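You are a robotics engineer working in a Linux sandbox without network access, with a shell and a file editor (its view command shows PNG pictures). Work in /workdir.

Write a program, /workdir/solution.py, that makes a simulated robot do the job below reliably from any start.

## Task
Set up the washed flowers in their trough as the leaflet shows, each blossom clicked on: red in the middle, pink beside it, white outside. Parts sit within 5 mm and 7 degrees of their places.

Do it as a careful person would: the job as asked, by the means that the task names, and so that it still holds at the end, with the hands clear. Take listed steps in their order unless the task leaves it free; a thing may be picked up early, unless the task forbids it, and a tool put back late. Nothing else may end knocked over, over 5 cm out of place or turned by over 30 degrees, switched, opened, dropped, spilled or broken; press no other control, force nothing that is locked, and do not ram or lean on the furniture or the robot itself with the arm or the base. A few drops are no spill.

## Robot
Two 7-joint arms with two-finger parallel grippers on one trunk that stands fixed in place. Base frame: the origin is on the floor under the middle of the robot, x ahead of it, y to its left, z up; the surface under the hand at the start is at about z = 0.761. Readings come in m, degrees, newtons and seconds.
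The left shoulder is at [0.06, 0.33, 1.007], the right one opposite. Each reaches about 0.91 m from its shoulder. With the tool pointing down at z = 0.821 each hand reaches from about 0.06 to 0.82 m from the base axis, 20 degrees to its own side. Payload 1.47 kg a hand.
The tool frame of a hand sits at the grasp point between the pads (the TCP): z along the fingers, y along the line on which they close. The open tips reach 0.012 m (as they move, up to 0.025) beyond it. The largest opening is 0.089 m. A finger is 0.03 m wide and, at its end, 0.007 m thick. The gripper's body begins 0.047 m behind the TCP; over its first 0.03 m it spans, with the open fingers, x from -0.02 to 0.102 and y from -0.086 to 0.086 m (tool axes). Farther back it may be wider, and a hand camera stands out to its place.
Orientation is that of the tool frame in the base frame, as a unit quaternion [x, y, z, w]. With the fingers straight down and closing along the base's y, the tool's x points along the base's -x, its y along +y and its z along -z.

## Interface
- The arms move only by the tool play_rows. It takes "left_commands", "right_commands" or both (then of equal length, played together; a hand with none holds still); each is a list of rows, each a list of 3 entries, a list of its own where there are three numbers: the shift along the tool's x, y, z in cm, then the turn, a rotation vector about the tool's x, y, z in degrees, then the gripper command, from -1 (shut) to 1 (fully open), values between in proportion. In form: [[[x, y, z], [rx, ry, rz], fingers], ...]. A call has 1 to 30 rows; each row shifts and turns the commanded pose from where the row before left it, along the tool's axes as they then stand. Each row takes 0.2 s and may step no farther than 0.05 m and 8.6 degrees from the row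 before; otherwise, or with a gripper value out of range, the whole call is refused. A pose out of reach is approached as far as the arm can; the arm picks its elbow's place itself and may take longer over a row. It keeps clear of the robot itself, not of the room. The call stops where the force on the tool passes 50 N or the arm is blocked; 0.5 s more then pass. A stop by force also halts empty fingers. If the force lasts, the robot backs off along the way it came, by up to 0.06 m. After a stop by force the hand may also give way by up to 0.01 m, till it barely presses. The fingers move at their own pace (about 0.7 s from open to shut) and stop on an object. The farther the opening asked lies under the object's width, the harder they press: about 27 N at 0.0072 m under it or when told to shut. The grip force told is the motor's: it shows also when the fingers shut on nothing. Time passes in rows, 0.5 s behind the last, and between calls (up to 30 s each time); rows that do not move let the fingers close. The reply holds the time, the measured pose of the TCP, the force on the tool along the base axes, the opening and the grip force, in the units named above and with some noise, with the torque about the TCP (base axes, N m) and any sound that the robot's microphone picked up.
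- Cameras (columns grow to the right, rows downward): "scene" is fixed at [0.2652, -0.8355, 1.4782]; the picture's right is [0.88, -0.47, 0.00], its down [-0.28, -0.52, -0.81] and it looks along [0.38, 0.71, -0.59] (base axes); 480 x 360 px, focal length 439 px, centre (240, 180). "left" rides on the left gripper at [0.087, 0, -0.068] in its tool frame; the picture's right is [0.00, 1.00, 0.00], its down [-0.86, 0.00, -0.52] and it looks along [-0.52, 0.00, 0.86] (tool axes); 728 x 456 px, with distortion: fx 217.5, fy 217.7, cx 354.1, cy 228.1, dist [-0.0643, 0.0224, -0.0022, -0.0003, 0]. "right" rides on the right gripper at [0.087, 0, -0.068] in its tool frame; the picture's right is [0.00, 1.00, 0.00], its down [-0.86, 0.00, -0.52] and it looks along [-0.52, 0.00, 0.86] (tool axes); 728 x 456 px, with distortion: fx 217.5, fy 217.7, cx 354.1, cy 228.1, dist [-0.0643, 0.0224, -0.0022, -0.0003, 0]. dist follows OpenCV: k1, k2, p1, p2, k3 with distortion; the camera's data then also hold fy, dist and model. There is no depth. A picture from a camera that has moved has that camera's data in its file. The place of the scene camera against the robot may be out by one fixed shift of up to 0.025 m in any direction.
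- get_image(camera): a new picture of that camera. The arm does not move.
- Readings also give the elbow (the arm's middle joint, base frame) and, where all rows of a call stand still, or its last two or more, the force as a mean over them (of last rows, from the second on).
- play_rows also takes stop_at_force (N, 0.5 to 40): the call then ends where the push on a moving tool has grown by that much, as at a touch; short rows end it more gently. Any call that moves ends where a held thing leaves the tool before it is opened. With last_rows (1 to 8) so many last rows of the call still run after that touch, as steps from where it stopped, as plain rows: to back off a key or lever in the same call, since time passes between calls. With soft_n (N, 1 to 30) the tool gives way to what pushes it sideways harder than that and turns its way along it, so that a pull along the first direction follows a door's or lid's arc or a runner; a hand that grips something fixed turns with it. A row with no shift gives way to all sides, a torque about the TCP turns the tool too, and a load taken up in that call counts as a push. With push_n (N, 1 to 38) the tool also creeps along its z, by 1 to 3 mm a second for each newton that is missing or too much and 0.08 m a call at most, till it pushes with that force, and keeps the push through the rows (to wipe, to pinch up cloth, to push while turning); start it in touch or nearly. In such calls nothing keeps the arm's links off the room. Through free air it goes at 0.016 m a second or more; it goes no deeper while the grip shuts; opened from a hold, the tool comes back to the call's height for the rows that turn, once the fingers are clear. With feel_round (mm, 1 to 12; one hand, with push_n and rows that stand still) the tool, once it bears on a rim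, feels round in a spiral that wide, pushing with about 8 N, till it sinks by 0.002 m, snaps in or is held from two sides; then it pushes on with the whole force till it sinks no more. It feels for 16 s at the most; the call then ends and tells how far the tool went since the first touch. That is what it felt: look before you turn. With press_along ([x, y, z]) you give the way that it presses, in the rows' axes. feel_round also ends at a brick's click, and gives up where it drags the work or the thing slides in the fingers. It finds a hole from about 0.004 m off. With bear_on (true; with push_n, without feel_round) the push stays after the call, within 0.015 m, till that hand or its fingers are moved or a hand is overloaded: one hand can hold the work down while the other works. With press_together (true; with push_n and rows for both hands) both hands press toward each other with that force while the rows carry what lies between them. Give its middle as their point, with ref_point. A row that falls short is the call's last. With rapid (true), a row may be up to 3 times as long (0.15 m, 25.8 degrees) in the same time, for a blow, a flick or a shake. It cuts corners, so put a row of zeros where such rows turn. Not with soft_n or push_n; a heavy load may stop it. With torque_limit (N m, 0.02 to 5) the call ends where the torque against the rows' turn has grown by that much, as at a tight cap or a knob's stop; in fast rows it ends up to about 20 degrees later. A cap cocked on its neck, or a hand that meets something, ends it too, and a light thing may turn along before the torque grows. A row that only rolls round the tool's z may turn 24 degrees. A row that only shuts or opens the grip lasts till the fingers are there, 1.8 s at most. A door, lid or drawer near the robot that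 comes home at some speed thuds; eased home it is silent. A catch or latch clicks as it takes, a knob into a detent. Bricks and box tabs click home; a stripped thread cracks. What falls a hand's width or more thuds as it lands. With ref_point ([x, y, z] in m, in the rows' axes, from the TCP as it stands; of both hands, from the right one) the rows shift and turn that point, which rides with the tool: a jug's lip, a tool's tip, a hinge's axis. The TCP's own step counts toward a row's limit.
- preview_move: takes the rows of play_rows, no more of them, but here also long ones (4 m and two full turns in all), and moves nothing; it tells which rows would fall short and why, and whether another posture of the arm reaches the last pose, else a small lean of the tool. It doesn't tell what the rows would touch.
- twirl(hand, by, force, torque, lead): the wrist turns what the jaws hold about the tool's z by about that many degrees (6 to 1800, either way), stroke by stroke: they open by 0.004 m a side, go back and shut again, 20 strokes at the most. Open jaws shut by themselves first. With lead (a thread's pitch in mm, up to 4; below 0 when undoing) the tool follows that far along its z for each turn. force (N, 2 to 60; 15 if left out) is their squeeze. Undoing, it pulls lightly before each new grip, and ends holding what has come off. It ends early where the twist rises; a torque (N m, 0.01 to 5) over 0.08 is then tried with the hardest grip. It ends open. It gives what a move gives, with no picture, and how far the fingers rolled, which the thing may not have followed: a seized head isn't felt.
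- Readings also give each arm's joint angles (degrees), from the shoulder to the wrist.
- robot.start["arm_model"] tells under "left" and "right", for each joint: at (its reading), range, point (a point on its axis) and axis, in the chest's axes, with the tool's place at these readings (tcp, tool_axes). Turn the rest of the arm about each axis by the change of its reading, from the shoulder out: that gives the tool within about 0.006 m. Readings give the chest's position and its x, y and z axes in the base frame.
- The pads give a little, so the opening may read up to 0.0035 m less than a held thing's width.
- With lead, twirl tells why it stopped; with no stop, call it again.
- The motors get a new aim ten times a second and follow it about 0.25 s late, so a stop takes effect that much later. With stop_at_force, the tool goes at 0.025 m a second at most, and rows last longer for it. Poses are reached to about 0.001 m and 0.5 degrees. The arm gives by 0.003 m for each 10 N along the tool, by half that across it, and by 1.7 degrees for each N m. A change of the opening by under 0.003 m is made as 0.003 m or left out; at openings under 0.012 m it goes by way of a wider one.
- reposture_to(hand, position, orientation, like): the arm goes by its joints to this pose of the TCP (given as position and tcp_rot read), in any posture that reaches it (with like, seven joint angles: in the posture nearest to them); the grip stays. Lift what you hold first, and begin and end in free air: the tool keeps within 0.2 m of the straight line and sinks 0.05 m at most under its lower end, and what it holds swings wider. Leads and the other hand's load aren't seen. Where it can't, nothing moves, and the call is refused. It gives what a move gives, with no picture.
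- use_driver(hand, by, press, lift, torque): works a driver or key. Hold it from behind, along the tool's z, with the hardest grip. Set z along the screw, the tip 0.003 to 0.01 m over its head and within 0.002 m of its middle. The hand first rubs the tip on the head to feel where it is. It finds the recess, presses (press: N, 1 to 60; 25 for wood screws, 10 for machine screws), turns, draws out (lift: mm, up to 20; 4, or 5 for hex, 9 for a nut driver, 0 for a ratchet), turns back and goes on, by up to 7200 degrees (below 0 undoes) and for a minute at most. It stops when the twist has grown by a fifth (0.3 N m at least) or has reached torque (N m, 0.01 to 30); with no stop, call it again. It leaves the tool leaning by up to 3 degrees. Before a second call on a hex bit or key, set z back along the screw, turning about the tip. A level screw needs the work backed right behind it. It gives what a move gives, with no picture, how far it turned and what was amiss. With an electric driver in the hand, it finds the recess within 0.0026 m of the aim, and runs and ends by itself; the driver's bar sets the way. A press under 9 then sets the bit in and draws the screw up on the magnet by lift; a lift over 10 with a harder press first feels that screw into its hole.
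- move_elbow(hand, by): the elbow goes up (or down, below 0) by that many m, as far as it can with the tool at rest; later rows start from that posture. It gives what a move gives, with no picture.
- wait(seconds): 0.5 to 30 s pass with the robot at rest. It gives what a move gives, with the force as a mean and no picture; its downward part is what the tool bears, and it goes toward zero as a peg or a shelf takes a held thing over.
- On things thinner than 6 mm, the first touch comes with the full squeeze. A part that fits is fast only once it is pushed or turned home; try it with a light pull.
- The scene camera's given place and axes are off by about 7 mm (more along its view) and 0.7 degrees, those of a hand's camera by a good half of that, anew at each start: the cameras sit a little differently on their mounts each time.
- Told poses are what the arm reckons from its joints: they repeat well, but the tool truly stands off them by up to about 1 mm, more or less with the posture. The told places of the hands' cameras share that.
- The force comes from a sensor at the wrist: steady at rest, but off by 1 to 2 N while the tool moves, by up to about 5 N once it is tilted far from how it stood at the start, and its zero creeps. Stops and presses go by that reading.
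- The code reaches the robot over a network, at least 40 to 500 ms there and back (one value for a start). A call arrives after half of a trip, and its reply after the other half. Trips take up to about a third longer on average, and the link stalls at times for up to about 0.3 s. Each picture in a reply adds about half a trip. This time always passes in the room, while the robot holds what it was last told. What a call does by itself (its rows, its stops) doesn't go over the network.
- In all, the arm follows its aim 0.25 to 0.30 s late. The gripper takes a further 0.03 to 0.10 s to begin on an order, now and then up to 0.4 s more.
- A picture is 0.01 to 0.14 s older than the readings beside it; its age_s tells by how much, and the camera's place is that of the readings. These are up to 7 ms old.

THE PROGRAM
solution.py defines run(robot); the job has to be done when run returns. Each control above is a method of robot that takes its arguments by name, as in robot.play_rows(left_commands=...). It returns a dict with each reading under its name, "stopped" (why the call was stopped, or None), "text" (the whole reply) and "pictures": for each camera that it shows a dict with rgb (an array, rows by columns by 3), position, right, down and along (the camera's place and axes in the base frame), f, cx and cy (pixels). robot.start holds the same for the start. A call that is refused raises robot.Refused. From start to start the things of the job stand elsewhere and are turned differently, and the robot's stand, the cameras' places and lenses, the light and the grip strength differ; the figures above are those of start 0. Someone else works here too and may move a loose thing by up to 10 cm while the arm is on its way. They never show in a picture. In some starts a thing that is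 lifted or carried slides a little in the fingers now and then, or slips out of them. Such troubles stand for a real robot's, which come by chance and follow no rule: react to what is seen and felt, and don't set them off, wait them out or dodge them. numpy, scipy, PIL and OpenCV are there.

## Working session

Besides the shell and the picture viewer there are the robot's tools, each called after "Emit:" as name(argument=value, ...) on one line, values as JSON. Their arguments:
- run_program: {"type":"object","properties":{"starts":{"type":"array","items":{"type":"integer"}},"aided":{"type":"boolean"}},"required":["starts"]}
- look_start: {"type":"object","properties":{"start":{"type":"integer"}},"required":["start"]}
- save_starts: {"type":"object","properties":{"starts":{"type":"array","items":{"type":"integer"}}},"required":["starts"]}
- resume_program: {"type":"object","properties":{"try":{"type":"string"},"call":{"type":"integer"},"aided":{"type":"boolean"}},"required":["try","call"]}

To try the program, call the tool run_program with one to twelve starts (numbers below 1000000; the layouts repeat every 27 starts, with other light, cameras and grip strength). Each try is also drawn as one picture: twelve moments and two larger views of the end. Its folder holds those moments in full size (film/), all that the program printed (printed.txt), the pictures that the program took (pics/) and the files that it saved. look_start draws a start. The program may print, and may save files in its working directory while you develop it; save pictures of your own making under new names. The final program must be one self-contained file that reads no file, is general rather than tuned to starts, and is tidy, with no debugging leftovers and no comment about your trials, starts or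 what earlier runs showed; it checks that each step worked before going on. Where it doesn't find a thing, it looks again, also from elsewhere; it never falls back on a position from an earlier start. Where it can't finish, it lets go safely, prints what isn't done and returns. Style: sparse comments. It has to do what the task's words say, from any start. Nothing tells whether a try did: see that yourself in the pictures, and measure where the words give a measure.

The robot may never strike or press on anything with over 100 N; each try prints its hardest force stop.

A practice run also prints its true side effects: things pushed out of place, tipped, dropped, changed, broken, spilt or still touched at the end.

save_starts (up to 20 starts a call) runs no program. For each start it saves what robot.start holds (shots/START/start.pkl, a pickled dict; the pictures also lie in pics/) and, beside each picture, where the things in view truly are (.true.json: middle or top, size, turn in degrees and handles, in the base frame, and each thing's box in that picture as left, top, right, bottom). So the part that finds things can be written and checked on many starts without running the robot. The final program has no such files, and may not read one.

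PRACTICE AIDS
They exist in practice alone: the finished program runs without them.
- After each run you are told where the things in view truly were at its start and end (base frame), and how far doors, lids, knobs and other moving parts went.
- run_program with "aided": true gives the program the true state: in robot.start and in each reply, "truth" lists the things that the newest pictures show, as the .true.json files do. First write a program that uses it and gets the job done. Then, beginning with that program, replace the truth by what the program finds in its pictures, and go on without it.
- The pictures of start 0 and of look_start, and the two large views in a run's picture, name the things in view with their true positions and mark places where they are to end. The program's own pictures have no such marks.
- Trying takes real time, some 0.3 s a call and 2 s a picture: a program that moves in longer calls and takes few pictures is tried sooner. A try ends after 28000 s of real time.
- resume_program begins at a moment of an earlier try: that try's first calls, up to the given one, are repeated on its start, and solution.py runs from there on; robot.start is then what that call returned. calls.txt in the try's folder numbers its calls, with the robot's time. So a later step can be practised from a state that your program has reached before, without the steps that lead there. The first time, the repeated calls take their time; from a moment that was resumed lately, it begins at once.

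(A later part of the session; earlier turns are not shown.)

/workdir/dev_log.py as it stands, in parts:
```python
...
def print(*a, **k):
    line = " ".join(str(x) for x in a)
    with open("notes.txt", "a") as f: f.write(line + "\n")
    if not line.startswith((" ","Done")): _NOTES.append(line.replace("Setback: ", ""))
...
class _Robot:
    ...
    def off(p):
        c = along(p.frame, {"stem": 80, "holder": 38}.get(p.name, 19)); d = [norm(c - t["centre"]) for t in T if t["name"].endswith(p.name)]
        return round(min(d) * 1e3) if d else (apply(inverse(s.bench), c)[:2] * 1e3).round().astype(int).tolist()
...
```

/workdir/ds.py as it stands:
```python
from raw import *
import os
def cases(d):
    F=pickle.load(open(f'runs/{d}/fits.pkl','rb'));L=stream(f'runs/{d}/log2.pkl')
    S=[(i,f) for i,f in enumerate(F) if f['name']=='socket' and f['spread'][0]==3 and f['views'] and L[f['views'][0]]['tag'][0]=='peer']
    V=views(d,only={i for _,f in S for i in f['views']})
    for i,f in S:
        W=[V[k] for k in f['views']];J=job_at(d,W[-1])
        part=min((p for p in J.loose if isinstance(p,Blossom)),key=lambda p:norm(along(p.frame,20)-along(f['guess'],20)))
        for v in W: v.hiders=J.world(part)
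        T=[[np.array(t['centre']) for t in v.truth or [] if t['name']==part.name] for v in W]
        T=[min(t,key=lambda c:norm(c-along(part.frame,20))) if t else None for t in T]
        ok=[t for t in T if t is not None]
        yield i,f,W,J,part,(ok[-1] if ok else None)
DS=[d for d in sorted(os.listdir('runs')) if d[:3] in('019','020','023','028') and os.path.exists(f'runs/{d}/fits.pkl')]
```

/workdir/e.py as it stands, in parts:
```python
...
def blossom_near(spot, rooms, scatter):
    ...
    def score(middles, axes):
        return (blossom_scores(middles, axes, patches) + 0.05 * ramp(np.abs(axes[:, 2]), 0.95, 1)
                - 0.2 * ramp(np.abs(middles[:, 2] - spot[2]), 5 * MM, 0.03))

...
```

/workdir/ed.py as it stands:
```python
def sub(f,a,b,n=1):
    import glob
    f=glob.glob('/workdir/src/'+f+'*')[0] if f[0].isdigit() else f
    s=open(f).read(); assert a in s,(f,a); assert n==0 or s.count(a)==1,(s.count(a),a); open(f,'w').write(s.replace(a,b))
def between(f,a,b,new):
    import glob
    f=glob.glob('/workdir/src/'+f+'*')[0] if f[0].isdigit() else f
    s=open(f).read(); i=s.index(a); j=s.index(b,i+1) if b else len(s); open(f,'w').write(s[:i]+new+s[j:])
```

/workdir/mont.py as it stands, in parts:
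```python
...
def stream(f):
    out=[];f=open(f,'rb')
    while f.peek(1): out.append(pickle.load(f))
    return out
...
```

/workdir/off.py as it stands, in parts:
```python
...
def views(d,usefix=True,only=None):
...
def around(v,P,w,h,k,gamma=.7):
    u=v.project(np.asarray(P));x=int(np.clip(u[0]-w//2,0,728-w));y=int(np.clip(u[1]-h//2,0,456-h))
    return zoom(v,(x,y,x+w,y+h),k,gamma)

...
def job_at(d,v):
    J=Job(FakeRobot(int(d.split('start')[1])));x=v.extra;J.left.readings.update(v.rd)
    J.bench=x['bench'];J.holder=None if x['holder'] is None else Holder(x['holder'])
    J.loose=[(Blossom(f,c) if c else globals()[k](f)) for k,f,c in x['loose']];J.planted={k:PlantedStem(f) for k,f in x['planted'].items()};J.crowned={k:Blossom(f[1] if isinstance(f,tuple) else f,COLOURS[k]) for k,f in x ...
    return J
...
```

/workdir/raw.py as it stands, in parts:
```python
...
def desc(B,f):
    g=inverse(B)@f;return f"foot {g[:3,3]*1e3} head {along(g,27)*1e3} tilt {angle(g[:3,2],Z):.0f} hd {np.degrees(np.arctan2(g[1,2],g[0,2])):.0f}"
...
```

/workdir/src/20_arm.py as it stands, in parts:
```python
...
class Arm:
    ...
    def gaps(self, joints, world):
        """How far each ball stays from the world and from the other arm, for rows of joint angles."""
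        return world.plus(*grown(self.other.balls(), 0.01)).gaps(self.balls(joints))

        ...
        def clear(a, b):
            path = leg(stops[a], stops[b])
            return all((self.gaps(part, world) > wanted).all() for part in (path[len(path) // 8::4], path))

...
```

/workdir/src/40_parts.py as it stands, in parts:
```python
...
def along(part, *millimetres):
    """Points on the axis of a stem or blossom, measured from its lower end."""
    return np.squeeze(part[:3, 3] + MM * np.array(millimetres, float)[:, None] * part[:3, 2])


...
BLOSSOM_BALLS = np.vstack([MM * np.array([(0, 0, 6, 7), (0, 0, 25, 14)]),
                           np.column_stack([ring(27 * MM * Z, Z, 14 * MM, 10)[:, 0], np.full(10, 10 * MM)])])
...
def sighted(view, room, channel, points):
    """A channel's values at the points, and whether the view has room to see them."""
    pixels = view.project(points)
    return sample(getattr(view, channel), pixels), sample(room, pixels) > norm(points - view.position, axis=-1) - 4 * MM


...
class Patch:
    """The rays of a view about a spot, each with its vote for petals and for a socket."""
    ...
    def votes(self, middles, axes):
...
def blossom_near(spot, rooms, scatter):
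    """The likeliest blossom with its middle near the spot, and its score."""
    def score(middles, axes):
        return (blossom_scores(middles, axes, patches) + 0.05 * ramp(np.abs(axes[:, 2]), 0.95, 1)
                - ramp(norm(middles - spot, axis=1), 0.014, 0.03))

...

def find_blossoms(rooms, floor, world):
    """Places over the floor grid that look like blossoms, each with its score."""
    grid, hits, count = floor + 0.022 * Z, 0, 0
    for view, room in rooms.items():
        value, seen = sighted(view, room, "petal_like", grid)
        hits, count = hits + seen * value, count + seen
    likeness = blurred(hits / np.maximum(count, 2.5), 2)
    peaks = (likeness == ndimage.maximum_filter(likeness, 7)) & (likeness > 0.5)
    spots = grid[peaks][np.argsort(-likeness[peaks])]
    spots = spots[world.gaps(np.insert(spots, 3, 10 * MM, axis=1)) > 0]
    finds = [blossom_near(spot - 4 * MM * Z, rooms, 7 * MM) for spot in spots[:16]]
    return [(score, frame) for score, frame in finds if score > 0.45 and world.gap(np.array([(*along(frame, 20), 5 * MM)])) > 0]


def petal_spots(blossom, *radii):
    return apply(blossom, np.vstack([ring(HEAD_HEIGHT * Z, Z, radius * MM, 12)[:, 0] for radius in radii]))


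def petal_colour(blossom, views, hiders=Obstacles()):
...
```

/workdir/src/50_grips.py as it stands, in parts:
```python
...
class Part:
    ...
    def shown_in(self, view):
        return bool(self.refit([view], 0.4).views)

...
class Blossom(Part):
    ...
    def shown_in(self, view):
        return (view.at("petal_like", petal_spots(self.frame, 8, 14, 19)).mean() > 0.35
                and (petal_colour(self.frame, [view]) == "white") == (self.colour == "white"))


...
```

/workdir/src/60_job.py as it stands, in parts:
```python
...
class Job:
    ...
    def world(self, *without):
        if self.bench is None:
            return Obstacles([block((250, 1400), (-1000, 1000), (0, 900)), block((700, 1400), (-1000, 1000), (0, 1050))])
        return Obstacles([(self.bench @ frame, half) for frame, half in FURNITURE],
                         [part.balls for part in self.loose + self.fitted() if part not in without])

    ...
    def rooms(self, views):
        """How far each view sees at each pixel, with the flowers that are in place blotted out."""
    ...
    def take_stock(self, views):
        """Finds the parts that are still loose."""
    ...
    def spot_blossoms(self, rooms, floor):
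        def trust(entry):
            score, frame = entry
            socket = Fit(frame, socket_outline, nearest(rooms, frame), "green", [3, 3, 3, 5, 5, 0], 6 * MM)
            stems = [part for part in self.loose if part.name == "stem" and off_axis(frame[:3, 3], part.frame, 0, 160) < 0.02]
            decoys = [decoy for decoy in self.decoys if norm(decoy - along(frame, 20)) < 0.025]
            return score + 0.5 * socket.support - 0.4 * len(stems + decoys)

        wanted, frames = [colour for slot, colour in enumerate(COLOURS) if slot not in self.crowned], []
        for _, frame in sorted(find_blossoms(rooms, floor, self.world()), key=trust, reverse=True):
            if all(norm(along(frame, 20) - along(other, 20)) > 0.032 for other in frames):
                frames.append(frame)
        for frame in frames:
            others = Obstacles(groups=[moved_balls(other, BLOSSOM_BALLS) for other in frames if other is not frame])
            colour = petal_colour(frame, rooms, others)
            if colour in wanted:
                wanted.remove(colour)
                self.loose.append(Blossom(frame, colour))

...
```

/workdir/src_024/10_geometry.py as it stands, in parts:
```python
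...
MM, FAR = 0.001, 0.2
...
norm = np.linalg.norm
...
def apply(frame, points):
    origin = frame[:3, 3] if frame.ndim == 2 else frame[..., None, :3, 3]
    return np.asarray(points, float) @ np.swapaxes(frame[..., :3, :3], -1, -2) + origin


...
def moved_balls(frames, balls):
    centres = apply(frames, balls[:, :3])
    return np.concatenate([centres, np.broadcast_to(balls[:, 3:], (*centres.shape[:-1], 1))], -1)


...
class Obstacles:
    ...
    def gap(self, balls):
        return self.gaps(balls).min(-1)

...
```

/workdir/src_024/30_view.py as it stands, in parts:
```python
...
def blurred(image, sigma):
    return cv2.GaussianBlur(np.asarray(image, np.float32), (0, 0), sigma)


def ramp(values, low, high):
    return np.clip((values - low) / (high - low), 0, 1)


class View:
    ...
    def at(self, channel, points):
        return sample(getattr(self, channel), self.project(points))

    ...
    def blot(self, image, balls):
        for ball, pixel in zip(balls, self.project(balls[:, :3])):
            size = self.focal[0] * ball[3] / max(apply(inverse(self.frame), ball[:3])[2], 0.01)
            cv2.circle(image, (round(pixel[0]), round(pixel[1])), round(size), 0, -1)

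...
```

```bash
cd /workdir && cat src/50_grips.py; cat t47.py; cat t48.py; cat t46.py
```

```text
# ---------------------------------------------------------------- grips

def grip_frame(tilt, height, beyond, size, roll=0):
    """A tool frame in a part's frame. The tool leans by `tilt` from the part's axis, crosses it
    `height` millimetres up, and the finger tips end `beyond` millimetres past it."""
    rotation = turn(Y, -tilt) @ DOWN @ turn(Z, roll)
    return pose(rotation, height * MM * Z + (beyond * MM - tip_reach(size)) * rotation[:, 2])


class Part:
    """A piece of the set.

    `styles` are the ways to hold it for fitting and `rough_styles` those for moving it aside; each is
    a cost and its variants (cost, grip frame). `dodges` are offsets of the hand in a tight spot that the
    closing fingers make good. `rests` are ways to put it on the board, `marks` the points that a camera
    should see, and `rises` the angles over its cross plane to see them from."""

    dodges = [(0, np.eye(4))]

    def __init__(self, frame):
        self.frame = frame

    @property
    def balls(self):
        return moved_balls(self.frame, self.shape)

    def refit(self, views, leeway=1):
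        return Fit(self.frame, type(self).outline, views, self.kind, leeway * np.array(self.spread), self.pivot)

    def shown_in(self, view):
        return bool(self.refit([view], 0.4).views)

    def lies_under(self, stem):
        offsets = along(stem.frame, *range(0, 161, 4))[:, None] - self.balls[:, :3]
        return ((norm(offsets[..., :2], axis=-1) < self.balls[:, 3]) & (offsets[..., 2] > 4 * MM)).any()


class Holder(Part):
    name, shape, spins, lead = "holder", HOLDER_BALLS, (0, 180), 0.062
    outline, kind, spread, pivot = holder_outline, "dark", [3, 3, 2, 1.5, 1.5, 2], 0.025
    size, widths, opening = 0.015, (0.011, 0.019), 0.023
    marks, rises = np.vstack([MOUTHS, MOUTHS * [1, 1.2, 0.1]]), (45, 60)
    styles = [(abs(spin - 90) / 90 + abs(tilt) / 20, [(0, pose(turn(Z, spin)) @ grip_frame(tilt, 65, 10, 0.015))])
              for spin in range(0, 180, 30) for tilt in (0, 12, -12, 22)]
    rough_styles = styles + [(2, [(-beyond / 6, grip_frame(tilt, 67, beyond, 0.015, roll)) for beyond in (6, 3, 0)])
                             for tilt in (40, 55, 68) for roll in (0, 180)]
    rests = [flat_pose(0, 0, 0, yaw) for yaw in (0, 25, -25)]


class SeatedHolder(Holder):
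    spread, marks = [2, 2, 2, 0.5, 0.5, 1], MOUTHS


class Stem(Part):
    name, shape, spins, lead = "stem", STEM_BALLS, range(0, 360, 10), 0.04
    outline, kind, spread, pivot = stem_outline, "green", [3, 3, 8, 2, 2, 0], STEM_LENGTH / 2
    size, widths, opening = 0.008, (0.004, 0.0115), 0.018
    marks, rises = np.outer([0, 15, 30, 45, 60, 150, 160], MM * Z), (-15, 25)
    styles = [(abs(tilt - 62) / 20, [(abs(height - 55) / 15 + (7 - beyond) / 3, grip_frame(tilt, height, beyond, 0.008))
                                     for height in (55, 60, 46, 37) for beyond in (7, 5, 3.5)])
              for tilt in (62, 74, 50)]
    rough_styles = [(abs(tilt - 90) / 30,
                     [(abs(height - 55) / 60 + (6 - beyond) / 3, grip_frame(tilt, height, beyond, 0.008, roll))
                      for height in (55, 40, 25, 10, 0, 156, 163) for beyond in (6, 3) if height < 100 or tilt <= 90])
                    for tilt in (90, 68, 112, 50, 130) for roll in (0, 180)]
    dodges = [(abs(aside) / 6 + abs(skew) / 15, flat_pose(0, aside * MM, 0, skew))
              for aside in (0, 3, -3) for skew in (0, 12, -12)]
    rests = [flat_pose(0, 0, 0.016, yaw) @ raised(pose(turn(Y, 87)), -STEM_LENGTH / 2)
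             for yaw in (90, -90, 60, -60, 120, -120)]


class PlantedStem(Stem):
    outline, spread = planted_outline, [2, 2, 4, 1.5, 1.5, 0]
    marks = np.outer([45, 55, 65, 150, 160], MM * Z)


class CrownedStem(PlantedStem):
    outline = flower_outline


class Blossom(Part):
    shape, spins, lead = BLOSSOM_BALLS, range(0, 360, 15), 0.03
    size, widths, opening = 0.040, (0.022, 0.052), 0.060
    marks, rises = np.outer([8, 12, 30], MM * Z), (-35, 28)
    styles = [(tilt / 25, [(0, grip_frame(tilt, 27, 10, 0.040, roll))]) for tilt in (0, 15, 28, 40, 52) for roll in (0, 180)]
    rough_styles = styles + [(3, [((27 - height) / 10, grip_frame(tilt, height, beyond, 0.040, roll))
                                  for height, beyond in ((27, 6), (21, 6), (17, 5))])
                             for tilt in (80, 105, 120, 135) for roll in (0, 180)]
    rests = [np.eye(4)] + [flat_pose(0, 0, height, yaw) @ pose(turn(Y, tilt))
                           for height, tilt in ((0.015, 68), (0.022, 84)) for yaw in (0, 90, 180, 270)]

    def __init__(self, frame, colour):
        super().__init__(frame)
        self.colour, self.name = colour, f"{colour} blossom"

    def refit(self, views, leeway=1):
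        guess = blossom_near(along(self.frame, 20), {view: view.room(0.5) for view in views}, leeway * 4 * MM)[1]
        lean = (0, 0) if abs(guess[2, 2]) > 0.99 else (3, 1)
        return Fit(guess, socket_outline, views, "green", [3, 3, 3, *lean, 0], 6 * MM)

    def shown_in(self, view):
        return (view.at("petal_like", petal_spots(self.frame, 8, 14, 19)).mean() > 0.35
                and (petal_colour(self.frame, [view]) == "white") == (self.colour == "white"))


class Reach:
    """A tool frame, the frame from which it is approached, and the posture there."""

    def __init__(self, cost=np.inf, tool=None, hover=None, joints=None, grip=None):
        self.cost, self.tool, self.hover, self.joints, self.grip = cost, tool, hover, joints, grip


def best_reach(arm, part, frame, variants, world, lead=None, slack=0):
    """The best of the grips on the part at this frame, at any turn about its axis.

    The hand comes along its own z, or with `lead` along the part's axis. The fingers may graze
    other things by `slack` millimetres."""
    options = [(cost + extra, grip, dodge) for cost, grip in variants for extra, dodge in part.dodges[:None if slack > 1 else 1]]
    prices, grips, dodges = map(np.array, zip(*options))
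    tools = np.array([frame @ pose(turn(Z, spin)) @ grips @ dodges for spin in part.spins])
    tools = tools[tools[:, 0, 2, 2] < -0.05]
    if not len(tools):
        return Reach()
    fingers, body = finger_balls(part.opening), grown(BODY_BALLS, 4 * MM)
    fingers, body = (np.vstack([balls, balls - [0, 0, 0.025, 0]]) for balls in (fingers, body))
    nearby = world.around(tools[..., :3, 3].mean((0, 1)), 0.2)
    gaps = nearby.gap(moved_balls(tools, np.vstack([finger_balls(part.size), fingers]))) / MM
    free = gaps > 0.8 - slack
    room = world.gap(moved_balls(tools[free], body)) / MM
    costs = np.where(free, prices + np.maximum(0, 3 - gaps) / 2 + np.minimum(0, gaps) ** 2, np.inf)
    costs[free] += np.where(room > 0, np.maximum(0, 15 - room) / 16, np.inf)
    rows = np.flatnonzero(np.isfinite(costs.min(1)))
    if not len(rows):
        return Reach()
    chosen = costs[rows].argmin(1)
    tools, costs = tools[rows, chosen], costs[rows, chosen]
    hovers = np.array([shifted(tool, -0.05 * tool[:3, 2] if lead is None else lead * frame[:3, 2]) for tool in tools])
    joints, strain = arm.reachable(hovers, world, 2 * MM, part.size if lead else part.opening)
    costs = costs + strain + arm.kinematics.solve(tools, joints, 10)[1] / 2
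    best = costs.argmin()
    return Reach(costs[best], tools[best], hovers[best], joints[best], grips[chosen[best]])


class Plan:
    """How an arm takes a part and where it brings it: to its seat, or else aside."""

    def __init__(self, cost=np.inf, part=None, arm=None, pick=None, put=None, slack=0):
        self.cost, self.part, self.arm, self.pick, self.put, self.slack = cost, part, arm, pick, put, slack
        self.aside = False


def cheapest(options):
    return min(options, key=lambda option: option.cost, default=Plan())


from ds import *
import off
old=off.find_blossoms;E=[]
def fb(*a): E[:]=old(*a);return list(E)
off.find_blossoms=fb
d='023_start203'
L=stream(f'runs/{d}/log2.pkl');T=[i for i,e in enumerate(L) if e['tag'][0]=='overlook'];G=[]
for i in T:
    if not G or (L[i]['side']=='left' and L[G[-1][-1]]['side']=='right'): G.append([])
    G[-1].append(i)
ims=[]
for g in (G[1],G[2]):
    V=views(d,only=set(g));W=[V[i] for i in g];J=job_at(d,W[-1]);J.holder=SeatedHolder(J.holder.frame);J.take_stock(W)
    for s,f in E: print(round(s,2),desc(J.bench,f),[p.name for p in J.loose if p.frame is f])
    print()
    for v in W[-7:-3]:
        im,dr=around(v,apply(J.bench,(-.04,-.26,.02)),240,200,2)
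        for s,f in E: dr(petal_spots(f,22),(0,255,255) if any(p.frame is f for p in J.loose) else (255,0,0),r=2)
        ims.append(im)
grid(ims,4)
from ds import *
from multiprocessing import Pool
def one(d):
    L=stream(f'runs/{d}/log2.pkl');T=[i for i,e in enumerate(L) if e['tag'][0]=='take'];V=views(d,only=set(T));out=[]
    for i in T:
        v=V[i];J=job_at(d,v);tip=raised(v.tool,.05)[:3,3]
        part=min(J.loose,key=lambda p:norm(p.balls[:,:3]-tip,axis=1).min())
        if not isinstance(part,Blossom): continue
        v.hiders=J.world(part);m=along(part.frame,20);P=Patch(v,v.room(.5),m)
        s=P.votes(m[None],part.frame[None,:3,2])[0]
        b,g=blossom_near(m,{v:v.room(.5)},5*MM)
        px=norm(across(along(g,27)-along(part.frame,27),unit(m-v.position)))*1e3
        e=min([norm(along(part.frame,19)-t['centre'])*1e3 for t in v.truth or [] if t['name']==part.name],default=-1)
        out.append((d[9:],i,part.name[0],round(angle(part.frame[:3,2],Z)),round(e),part.shown_in(v),round(s,2),round(P.share,2),round(b-s,2),round(px)))
    return out
if __name__=='__main__':
    O=sum(Pool(2).map(one,DS,1),[]);print(len(O),np.percentile([o[6:] for o in O],[2,10,50,90,98],axis=0).T)
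    for o in O:
        if o[3] or o[4]>5 or not o[5] or o[6]<.55 or o[8]>.3 or o[9]>6: print(*o)
from ds import *
import off
from multiprocessing import Pool
old=off.find_blossoms;E=[]
def fb(*a): E[:]=old(*a);return list(E)
off.find_blossoms=fb
def one(d):
    L=stream(f'runs/{d}/log2.pkl');T=[i for i,e in enumerate(L) if e['tag'][0]=='overlook'];G=[]
    for i in T:
        if not G or (L[i]['side']=='left' and L[G[-1][-1]]['side']=='right'): G.append([])
        G[-1].append(i)
    out=[]
    for g in G:
        V=views(d,only=set(g)|{g[-1]+1});W=[V[i] for i in g]
        if g[-1]+1>=len(V): continue
        J=job_at(d,W[-1])
        if J.holder: J.holder=SeatedHolder(J.holder.frame)
        J.take_stock(W)
        TT=[(t['name'],t['centre']) for t in truths(W)] if W[0].truth else [(p.name,along(p.frame,19)) for p in job_at(d,V[g[-1]+1]).loose]
        res=[];Bl=[p for p in J.loose if isinstance(p,Blossom)]
        for p in Bl:
            e=min([norm(along(p.frame,19)-c) for n,c in TT if n==p.name],default=.999);s=[s for s,f in E if f is p.frame][0]
            if e>(.005 if W[0].truth else .012) or s<.8 or p.frame[2,2]<.99: res.append(f"{p.name[0]}{s:.1f}/{e*1e3:.0f}"+(f"@{angle(p.frame[:3,2],Z):.0f}" if p.frame[2,2]<.99 else ''))
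        dec=[(round(s,1),*(apply(inverse(J.bench),f[:3,3])*100).round().astype(int).tolist()) for s,f in E if all(norm(along(f,19)-along(p.frame,19))>.032 for p in Bl)]
        out.append(' '.join(res)+' MISSING'*(5-len(Bl)-len(J.crowned))+(' D%s@%d,%d,%d'%max(dec) if dec and max(dec)[0]>.6 else ''))
    return d[9:],out
if __name__=='__main__':
    for d,o in Pool(2).map(one,[d for d in DS if d.startswith(tuple(sys.argv[1:]) or '0')],1): print(d,' |'.join(o))
```

```bash
cd /workdir && cat src/30_view.py; sed -n 262,282p src/60_job.py
```

```text
# ---------------------------------------------------------------- pictures

FIXED_POINT = 4096


def compact(image):
    return np.round(image * FIXED_POINT).astype(np.int16)


def sample(image, pixels):
    pixels = np.asarray(pixels, np.float32)
    flat = pixels.reshape(-1, 2)
    padded = np.vstack([flat, np.zeros((-len(flat) % 512, 2), np.float32)]).reshape(-1, 512, 2)
    values = cv2.remap(image, padded, None, cv2.INTER_LINEAR, borderMode=cv2.BORDER_REPLICATE)
    values = values.reshape(-1, *image.shape[2:])[:len(flat)].reshape(pixels.shape[:-1] + image.shape[2:])
    return values / np.float32(FIXED_POINT if image.dtype == np.int16 else 1)


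def blurred(image, sigma):
    return cv2.GaussianBlur(np.asarray(image, np.float32), (0, 0), sigma)


def ramp(values, low, high):
    return np.clip((values - low) / (high - low), 0, 1)


class View:
    """One picture of a hand camera."""

    def __init__(self, picture, arm):
        self.arm, self.opening = arm, arm.width
        self.rgb = np.ascontiguousarray(picture["rgb"], np.uint8)
        axes = np.column_stack([picture["right"], picture["down"], picture["along"]])
        self.told = pose(Rotation.from_matrix(axes).as_matrix(), picture["position"])
        self.mount = inverse(arm.frame) @ self.told
        self.hiders = Obstacles()
        self.focal = np.array([picture["f"], picture.get("fy", picture["f"])])
        self.centre = np.array([picture["cx"], picture["cy"]]) - 0.5
        self.distortion = np.array(picture.get("dist", np.zeros(5)), float)

    @property
    def frame(self):
        return self.told @ self.arm.lens_fix

    @property
    def tool(self):
        return self.told @ inverse(self.arm.mount)

    @property
    def position(self):
        return self.frame[:3, 3]

    def project(self, points):
        local = apply(inverse(self.frame), points)
        x, y = np.moveaxis(np.clip(local[..., :2] / np.maximum(local[..., 2:], 1e-6), -3, 3), -1, 0)
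        k1, k2, p1, p2, k3 = self.distortion
        r = x * x + y * y
        gain = 1 + r * (k1 + r * (k2 + r * k3))
        bent = np.stack([x * gain + 2 * p1 * x * y + p2 * (r + 2 * x * x),
                         y * gain + 2 * p2 * x * y + p1 * (r + 2 * y * y)], -1)
        return np.where(r[..., None] < 4.5, bent * self.focal + self.centre, -1e3)

    def bearings(self, pixels):
        flat = (np.asarray(pixels, float).reshape(-1, 1, 2) - self.centre) / self.focal
        flat = cv2.undistortPoints(flat, np.eye(3), self.distortion)[:, 0]
        return unit(np.column_stack([flat, np.ones(len(flat))]))

    def rays(self, pixels):
        return self.bearings(pixels) @ self.frame[:3, :3].T

    def at(self, channel, points):
        return sample(getattr(self, channel), self.project(points))

    def shows(self, points):
        return (self.at("clear", points) > 0.99) & ~self.hiders.hide(self.position, points)

    def forget_colours(self):
        for name, member in vars(View).items():
            if isinstance(member, cached_property):
                vars(self).pop(name, None)

    def contrast(self, kind, pixels, normals):
        """How strongly a light, dark, black or green thing ends at the pixels."""
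        inside, outside = pixels - normals, pixels + normals
        if kind == "green":
            change = norm(sample(self.tones, inside) - sample(self.tones, outside), axis=-1)
            return change / 2 * sample(self.greenish, inside - unit(normals))
        change = sample(self.light, inside) - sample(self.light, outside)
        return change * {"light": 1, "dark": -1, "black": -0.25}[kind]

    @cached_property
    def clear(self):
        """One where the picture is not taken up by the camera's own hand."""
        mask = np.pad(compact(np.ones(np.subtract(self.rgb.shape[:2], 4))), 2)
        self.blot(mask, moved_balls(self.tool, grown(finger_balls(self.opening), MM)))
        mask[max(0, round(self.project(apply(self.tool, (0.023, 0, -0.045)))[1])):] = 0
        return mask

    def room(self, farthest):
        """For each pixel, how far the camera sees before a known thing or its own hand."""
        height, width = self.clear.shape
        pixels = np.stack(np.meshgrid(np.arange(1.5, width, 4), np.arange(1.5, height, 4)), -1)
        ranges = self.hiders.ranges(self.position, self.rays(pixels)).reshape(pixels.shape[:2])
        return cv2.resize(compact(np.minimum(ranges, farthest)), (width, height)) * (self.clear > 0)

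    def blot(self, image, balls):
        for ball, pixel in zip(balls, self.project(balls[:, :3])):
            size = self.focal[0] * ball[3] / max(apply(inverse(self.frame), ball[:3])[2], 0.01)
            cv2.circle(image, (round(pixel[0]), round(pixel[1])), round(size), 0, -1)

    @cached_property
    def light(self):
        return compact(np.log(blurred(self.rgb.mean(2), 0.6) + 25))

    @cached_property
    def tones(self):
        return compact(np.log(blurred(self.rgb, 0.6) / self.arm.tint + 8))

    def mix(self, red, green, blue):
        return cv2.transform(self.tones.astype(np.float32), np.array([[red, green, blue]]) / FIXED_POINT)

    @property
    def green(self):
        return self.mix(-0.5, 1, -0.5)

    @property
    def warm(self):
        return self.mix(1, 0, -1)

    def lime(self, leniency):
        """High on stems and blossom sockets, low on the bluer holder."""
        lime = np.minimum(np.minimum(self.mix(0, 1, -1), 1.6 * self.green), self.mix(-5, 5, 0) + 0.3)
        return compact(ramp(lime + leniency, 0.22, 0.42) * ramp(self.warm + leniency, -0.15, 0.05))

    @cached_property
    def stem_like(self):
        return self.lime(0)

    @cached_property
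    def greenish(self):
        return self.lime(0.1)

    @cached_property
    def petal_like(self):
        """High on rosy colours, and on grey that is broken up by folds."""
        folds, green = blurred(np.abs(blurred(self.light, 0.7) - blurred(self.light, 3)), 2.5) / FIXED_POINT, self.green
        grey = ramp(-green, -0.1, -0.05) * ramp(-np.abs(self.warm), -0.4, -0.25)
        return compact(np.maximum(ramp(-green, 0.1, 0.2), 0.9 * grey * ramp(folds, 0.01, 0.028)))

    @cached_property
    def holder_like(self):
        """High on a dull green, low on the brighter cloth and the yellower stems."""
        green, warm = blurred(self.green, 1), blurred(self.warm, 1)
        return compact(ramp(green, 0.05, 0.13) * ramp(-green, -0.5, -0.38) * ramp(-warm, -0.18, -0.03))


def edge(a, b, outward, count):
    """Points of a straight edge, each with its tangent and its outward direction."""
    points = np.linspace(a, b, count)
    return np.stack(np.broadcast_arrays(points, unit(points[-1] - points[0]), unit(outward)), 1)


def moved_edges(frame, edges):
    return edges @ frame[:3, :3].T + np.outer([1, 0, 0], frame[:3, 3])


class Tracing:
    """The edges of a thing at a guessed frame, as one view would show them."""

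    def __init__(self, view, frame, edges, kind):
        self.view, self.frame, self.kind = view, frame, kind
        self.points = apply(inverse(frame), edges[:, 0])
        pixels = view.project(edges[:, 0])
        normals = unit(view.project(edges[:, 0] + MM * edges[:, 1]) - pixels)[:, ::-1] * [1, -1]
        outward = view.project(edges[:, 0] + MM * edges[:, 2]) - pixels
        self.normals = normals * np.sign((outward * normals).sum(1))[:, None]

    def pixels(self, steps):
        return self.view.project(apply(nudged(self.frame, steps), self.points))

    def match(self, steps, width):
        return np.tanh(self.view.contrast(self.kind, self.pixels(steps), width * self.normals).clip(0) / 0.15).sum(-1)

    def find(self, step, reach):
        """Looks across each edge for its true place; returns how far each find is trusted."""
        offsets = np.arange(-reach - 0.5, reach + 0.51, 0.5)
        pixels, normals = self.pixels(step), self.normals[:, None]
        fall = self.view.contrast(self.kind, pixels[:, None] + offsets[:, None] * normals, normals)
        peaks = (fall[:, 1:-1] >= fall[:, :-2]) & (fall[:, 1:-1] >= fall[:, 2:])
        best = 1 + (peaks * fall[:, 1:-1] * (1 - 0.5 * (offsets[1:-1] / reach) ** 2)).argmax(1)
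        before, peak, after = (fall[np.arange(len(best)), best + i] for i in (-1, 0, 1))
        fine = np.clip((after - before) / np.maximum(2 * (2 * peak - before - after), 1e-9), -1, 1)
        self.found = pixels + (offsets[best] + fine / 2)[:, None] * self.normals
        return ((peak > 0.04) & (peak >= before) & (peak >= after)) * np.minimum(1, peak / 0.15)

    def misses(self, steps):
        return ((self.pixels(steps) - self.found) * self.normals).sum(-1)


def fit_tracings(tracings, spread, reaches=(3, 2, 1.5)):
    """The step, of about `spread` at most, that fits the tracings best, and the share of each that fits."""
    spread, random = np.maximum(spread, 1e-3), np.random.default_rng(0)
    count, steps = sum(len(t.points) for t in tracings), np.zeros((12, 6))
    for scale, width in ((1, 2.5), (0.5, 2.5), (0.25, 2), (0.12, 1.5), (0.06, 1.2)):
        steps = np.vstack([steps, np.repeat(steps, 45, 0) + scale * spread * random.normal(size=(540, 6))])
        scores = sum(t.match(steps, width) for t in tracings) / count - 0.006 * ((steps / spread) ** 2).sum(1)
        steps = steps[np.argsort(-scores)[:12]]
    step, prior = steps[0], np.diag(spread ** -2)
    for reach in reaches:
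        trusts = [t.find(step, reach) for t in tracings]
        miss = np.hstack([t.misses(step) for t in tracings])
        slope = (np.hstack([t.misses(step + 0.01 * np.eye(6)) for t in tracings]) - miss).T / 0.01
        trust, change = np.hstack(trusts) * (np.abs(slope).max(1) < 100), np.zeros(6)
        for scale in (1, 0.6, 0.4, 0.4):
            weighted = slope.T * trust / (1 + ((miss + slope @ change) / max(1, scale * reach)) ** 2) ** 2
            change = -np.linalg.solve(weighted @ slope + prior, weighted @ miss + prior @ step)
        step = step + change
    return step, [(np.abs(t.misses(step)) < 1.2) & (trust > 0) for t, trust in zip(tracings, trusts)]


class Fit:
    """A thing's pose refined against its outline in several views.

    `support` is the share of the outline that fits, and `views` are those that bear it out."""

    def __init__(self, guess, outline, views, kind, spread, pivot=0.0, hiders=Obstacles()):
        centre, tracings = raised(guess, pivot), []
        for view in views:
            edges = outline(guess, view)
            if len(edges):
                edges = edges[view.shows(edges[:, 0]) & ~hiders.hide(view.position, edges[:, 0])]
            if len(edges) >= 6:
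                tracings.append(Tracing(view, centre, edges, kind))
        step, seen = fit_tracings(tracings, spread) if tracings else (np.zeros(6), [])
        self.frame = raised(nudged(centre, step), -pivot)
        self.support = np.hstack(seen + [False]).mean()
        self.views = [t.view for t, fits in zip(tracings, seen) if fits.mean() > 0.4 and fits.sum() >= 6]


def pinned_down(*fits, apart=30):
    """Whether two views from sides that many degrees apart bear out all the fits."""
    frame = fits[0].frame
    sights = [unit(across(view.position - frame[:3, 3], frame[:3, 2]))
              for view in fits[0].views if all(view in fit.views for fit in fits)]
    return any(apart < angle(a, b) < 180 - apart for a, b in combinations(sights, 2))


    def free_places(self, part):
        """For each way that the part can rest, the roomiest place in front of the trough."""
        things = self.world(part)
        things.boxes = things.boxes[2:]
        spots = np.array(list(product((-0.135, -0.11, -0.085), np.arange(-0.3, 0.31, 0.03))))
        places = []
        for rank, rest in enumerate(part.rests):
            frames = np.array([self.bench @ flat_pose(x, y, 0, 0) @ rest for x, y in spots])
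            room = things.gap(moved_balls(frames, part.shape))
            costs = 0.3 * rank + 3 * np.abs(frames[:, 1, 3]) - 100 * np.minimum(room, 0.04) + self.whim(len(spots))
            if room[costs.argmin()] > 5 * MM:
                places.append((costs.min(), frames[costs.argmin()]))
        return [frame for _, frame in sorted(places, key=lambda place: place[0])]

    def plan_aside(self, part, arms, slack):
        plan = self.plan_to(self.free_places(part), part, part.rough_styles, arms, slack)
        plan.aside = True
        return plan

    def choose(self, parts, goal):
        """A plan for one of the parts, or for moving aside a part that is awkward or in the way."""
```

```bash
cd /workdir && cat > e1.py <<'EOF'
from ed import *
sub('40',"- ramp(norm(middles - spot, axis=1), 0.014, 0.03))","- 0.2 * ramp(np.abs(middles[:, 2] - spot[2]), 5 * MM, 0.03))")
between('40','def find_blossoms(rooms, floor, world):','def petal_spots(','''def blossom_guesses(rooms, floor, world, most):
    """Places over the floor grid that look like blossoms, each with its score."""
    grid, hits, count = floor + 0.022 * Z, 0, 0
    for view, room in rooms.items():
        value, seen = sighted(view, room, "petal_like", grid)
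        hits, count = hits + seen * value, count + seen
    likeness = blurred(hits / np.maximum(count, 2.5), 2)
    peaks = (likeness == ndimage.maximum_filter(likeness, 7)) & (likeness > 0.5)
    spots = grid[peaks][np.argsort(-likeness[peaks])]
    spots = spots[world.gaps(np.insert(spots, 3, 10 * MM, axis=1)) > 0]
    finds = [blossom_near(spot - 4 * MM * Z, rooms, 7 * MM) for spot in spots[:most]]
    return [(score, frame) for score, frame in finds if score > 0.45 and world.gap(np.array([(*along(frame, 20), 5 * MM)])) > 0]


def find_blossoms(rooms, floor, world):
    """Searches twice, the second time with the plain finds blotted out, since they outshine their neighbours."""
    finds = blossom_guesses(rooms, floor, world, 16)
    rest = {view: room.copy() for view, room in rooms.items()}
    for (score, frame), (view, room) in product(finds, rest.items()):
        if score > 1:
            view.blot(room, moved_balls(frame, BLOSSOM_BALLS))
    return finds + blossom_guesses(rest, floor, world, 6)


''')
between('50','''    def shown_in(self, view):
        return (view.at("petal_like"''','class Reach:','''    def shown_in(self, view):
        middle = along(self.frame, 20)
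        vote = Patch(view, view.room(0.5), middle).votes(middle[None], self.frame[None, :3, 2])[0]
        return vote > 0.15 and (petal_colour(self.frame, [view]) == "white") == (self.colour == "white")


''')
EOF
cat ed.py; python e1.py; grep -n "def petal_spots\|class Reach" src/*.py; timeout 400 python t47.py
```

```text
def sub(f,a,b,n=1):
    import glob
    f=glob.glob('/workdir/src/'+f+'*')[0] if f[0].isdigit() else f
    s=open(f).read(); assert a in s,(f,a); assert n==0 or s.count(a)==1,(s.count(a),a); open(f,'w').write(s.replace(a,b))
def between(f,a,b,new):
    import glob
    f=glob.glob('/workdir/src/'+f+'*')[0] if f[0].isdigit() else f
    s=open(f).read(); i=s.index(a); j=s.index(b,i+1) if b else len(s); open(f,'w').write(s[:i]+new+s[j:])
src/40_parts.py:378:def petal_spots(blossom, *radii):
src/50_grips.py:107:class Reach:
1.36 foot [ -16.08 -143.38   -0.57] head [ -16.08 -143.38   26.43] tilt 0 hd 117 ['pink blossom']
1.41 foot [ -85.6  -208.98   -0.92] head [ -85.6  -208.98   26.08] tilt 0 hd 117 ['pink blossom']
1.73 foot [ -28.14 -289.19   39.12] head [ -28.14 -289.19   12.12] tilt 180 hd -63 ['red blossom']
1.69 foot [ -27.9  -290.56   38.47] head [ -27.9  -290.56   11.47] tilt 180 hd -63 []
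1.24 foot [  49.66 -242.73   -1.23] head [  49.66 -242.73   25.77] tilt 0 hd 117 ['white blossom']
1.12 foot [ -62.31 -289.98   -1.04] head [ -62.31 -289.98   25.96] tilt 0 hd 117 ['white blossom']

1.45 foot [ -16.35 -143.52   -0.87] head [ -16.35 -143.52   26.13] tilt 0 hd 113 ['pink blossom']
1.36 foot [ -85.38 -209.89   -1.29] head [ -85.38 -209.89   25.71] tilt 0 hd 113 ['pink blossom']
1.71 foot [ -18.57 -285.49   38.92] head [ -18.57 -285.49   11.92] tilt 180 hd -67 ['red blossom']
1.68 foot [ -17.08 -284.39   38.95] head [ -17.08 -284.39   11.95] tilt 180 hd -67 []
1.25 foot [  49.2  -242.26   -1.62] head [  49.2  -242.26   25.38] tilt 0 hd 113 ['white blossom']
1.12 foot [ -46.51 -274.79   -0.99] head [ -46.51 -274.79   26.01] tilt 0 hd 113 []
```

```bash
cd /workdir && python - <<'EOF'
from ed import *
sub('60',"along(other, 20)) > 0.032","along(other, 20)) > 0.027")
EOF
sed -i 's/>\.032 for p in Bl/>.027 for p in Bl/' t46.py; time timeout 575 python t46.py
```

```text
132  D0.9@10,-45,3 |w1.6/1@180 D0.7@11,-47,2 |w1.6/2@180
137  D0.8@11,-45,2 |
146  D0.7@1,-8,0 | D0.7@4,4,0
155 
157  D1.3@10,-45,2
159 
160  |
163  D0.9@6,0,-1 | D0.9@6,0,-1 |w0.8/0
165 
166  D1.3@10,-46,2 |r1.6/1@180 D1.4@11,-45,2
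167  D0.7@6,-5,-1
168  D0.9@6,-2,-1 | D0.9@5,-10,-1 |p2.0/2@180 D0.9@6,-8,0 |p1.9/2@180 D1.1@11,-48,1
178  D1.3@10,-45,2
189  D1.0@10,-45,1 | D0.9@9,-45,1 |
196  D1.1@10,-45,2
197  D1.0@6,-4,-1 | D0.7@6,2,-1 |w1.8/3@180 D0.7@5,6,1 |w1.1/7@56
198  D1.0@11,-45,2
199 w0.6/4 D0.8@6,0,-1 |w0.7/5 w0.7/2 D0.7@5,5,0
201  | |
202 w0.7/6 D0.7@5,4,-1
203  |r1.7/5@180 w1.1/122 |r1.7/999@180 p1.4/95 |r1.7/999@180 p1.4/99 |r1.7/999@180 |r1.8/999@180 p1.4/96 |r1.7/999@180 p1.4/99 |r1.5/999@180 w1.1/32 |r1.6/999@180 |r1.7/3@180 |r1.4/7@56
204  D1.1@11,-44,1
206  D0.8@10,-45,1
207  D0.7@6,-3,-1
208  D0.7@10,-24,0 | D0.7@10,-24,0
211  D1.3@9,-45,2 | D0.9@9,-49,1
212 r1.6/3@56 |r1.7/5@56
214  D1.0@6,4,0
215  |
217  |
218  D0.9@11,-46,2 | | | |r1.6/1@180 D0.9@11,-45,2
real	4m48.250s
user	8m58.771s
sys	0m1.155s
```

```bash
cd /workdir && cat > t49.py <<'EOF'
from ds import *
import off
old=off.blossom_guesses;E=[]
def fb(*a):
    r=old(*a);E.append(r);return r
off.blossom_guesses=fb
ims=[]
for d in [d for d in DS if d[9:] in sys.argv[1:]]:
    L=stream(f'runs/{d}/log2.pkl');T=[i for i,e in enumerate(L) if e['tag'][0]=='overlook'];G=[]
    for i in T:
        if not G or (L[i]['side']=='left' and L[G[-1][-1]]['side']=='right'): G.append([])
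        G[-1].append(i)
    g=G[0];E.clear()
    V=views(d,only=set(g));W=[V[i] for i in g];J=job_at(d,W[-1]);J.take_stock(W)
    print(d)
    for k,e in enumerate(E):
      for s,f in e: print(k,round(s,2),desc(J.bench,f),[p.name for p in J.loose if p.frame is f],petal_colour(f,W),round(J.world(*J.loose).gap(np.array([(*along(f,20),0)]))*1e3))
    for v in W[-7:-3]:
        im,dr=around(v,apply(J.bench,(.1,-.45,.02)),200,150,2)
        for s,f in sum(E,[]): dr(petal_spots(f,22),(0,255,255) if any(p.frame is f for p in J.loose) else (255,0,0),r=1)
        ims.append(im)
grid(ims,4)
EOF
timeout 500 python t49.py 157 211
```

```text
020_start157
0 1.29 foot [   4.72 -169.51   -0.67] head [   4.72 -169.51   26.33] tilt 0 hd 109 ['pink blossom'] pink 9
0 1.38 foot [ -61.2  -214.63   -0.4 ] head [ -61.2  -214.63   26.6 ] tilt 0 hd 109 ['pink blossom'] pink 20
0 1.6 foot [  29.51 -356.46   -1.47] head [  29.51 -356.46   25.53] tilt 0 hd 109 ['red blossom'] red 19
0 1.1 foot [   4.31 -248.2     0.01] head [   4.31 -248.2    27.01] tilt 0 hd 109 ['white blossom'] white 10
0 1.34 foot [  95.32 -450.91   18.04] head [  77.44 -437.44   33.13] tilt 56 hd 143 [] white 22
0 1.05 foot [-160.91 -271.56   -0.48] head [-160.91 -271.56   26.52] tilt 0 hd 109 ['white blossom'] white 20
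0 1.13 foot [  92.21 -451.41   13.36] head [  75.21 -436.86   28.46] tilt 56 hd 139 [] white 22
0 0.86 foot [  31.27 -357.37   -0.66] head [  31.27 -357.37   26.34] tilt 0 hd 109 [] red 19
0 0.57 foot [50.63 38.28  3.02] head [50.63 38.28 30.02] tilt 0 hd 109 [] white 22
1 0.46 foot [  49.23 -363.29    7.09] head [  31.11 -350.13   22.19] tilt 56 hd 144 [] red 18
1 0.57 foot [50.63 38.28  3.02] head [50.63 38.28 30.02] tilt 0 hd 109 [] white 22
028_start211
0 1.33 foot [   4.26 -170.2    -1.02] head [   4.26 -170.2    25.98] tilt 0 hd 110 ['pink blossom'] pink 9
0 1.39 foot [ -61.39 -215.19    0.15] head [ -61.39 -215.19   27.15] tilt 0 hd 110 ['pink blossom'] pink 20
0 1.5 foot [  29.54 -356.21   -0.71] head [  29.54 -356.21   26.29] tilt 0 hd 110 ['red blossom'] red 19
0 1.11 foot [   3.37 -249.84    1.18] head [   3.37 -249.84   28.18] tilt 0 hd 110 ['white blossom'] white 11
0 1.08 foot [-160.95 -270.95    0.11] head [-160.95 -270.95   27.11] tilt 0 hd 110 ['white blossom'] white 20
0 1.31 foot [  94.47 -449.7    18.63] head [  75.81 -437.33   33.73] tilt 56 hd 146 [] white 23
0 1.18 foot [  94.33 -451.47   12.68] head [  77.51 -436.7    27.77] tilt 56 hd 139 [] white 20
0 0.86 foot [  46.22 -368.05   10.39] head [  26.54 -357.38   25.48] tilt 56 hd 152 [] red 22
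0 0.71 foot [ 56.68 -40.31  -5.96] head [ 56.68 -40.31  21.04] tilt 0 hd 110 [] white 14
0 0.71 foot [ 33.28 -61.09  -0.68] head [ 33.28 -61.09  26.32] tilt 0 hd 110 [] white 5
1 0.71 foot [ 56.68 -40.31  -5.96] head [ 56.68 -40.31  21.04] tilt 0 hd 110 [] white 14
1 0.7 foot [ 60.87 -62.34  -7.67] head [ 60.87 -62.34  19.33] tilt 0 hd 110 [] white 12
```

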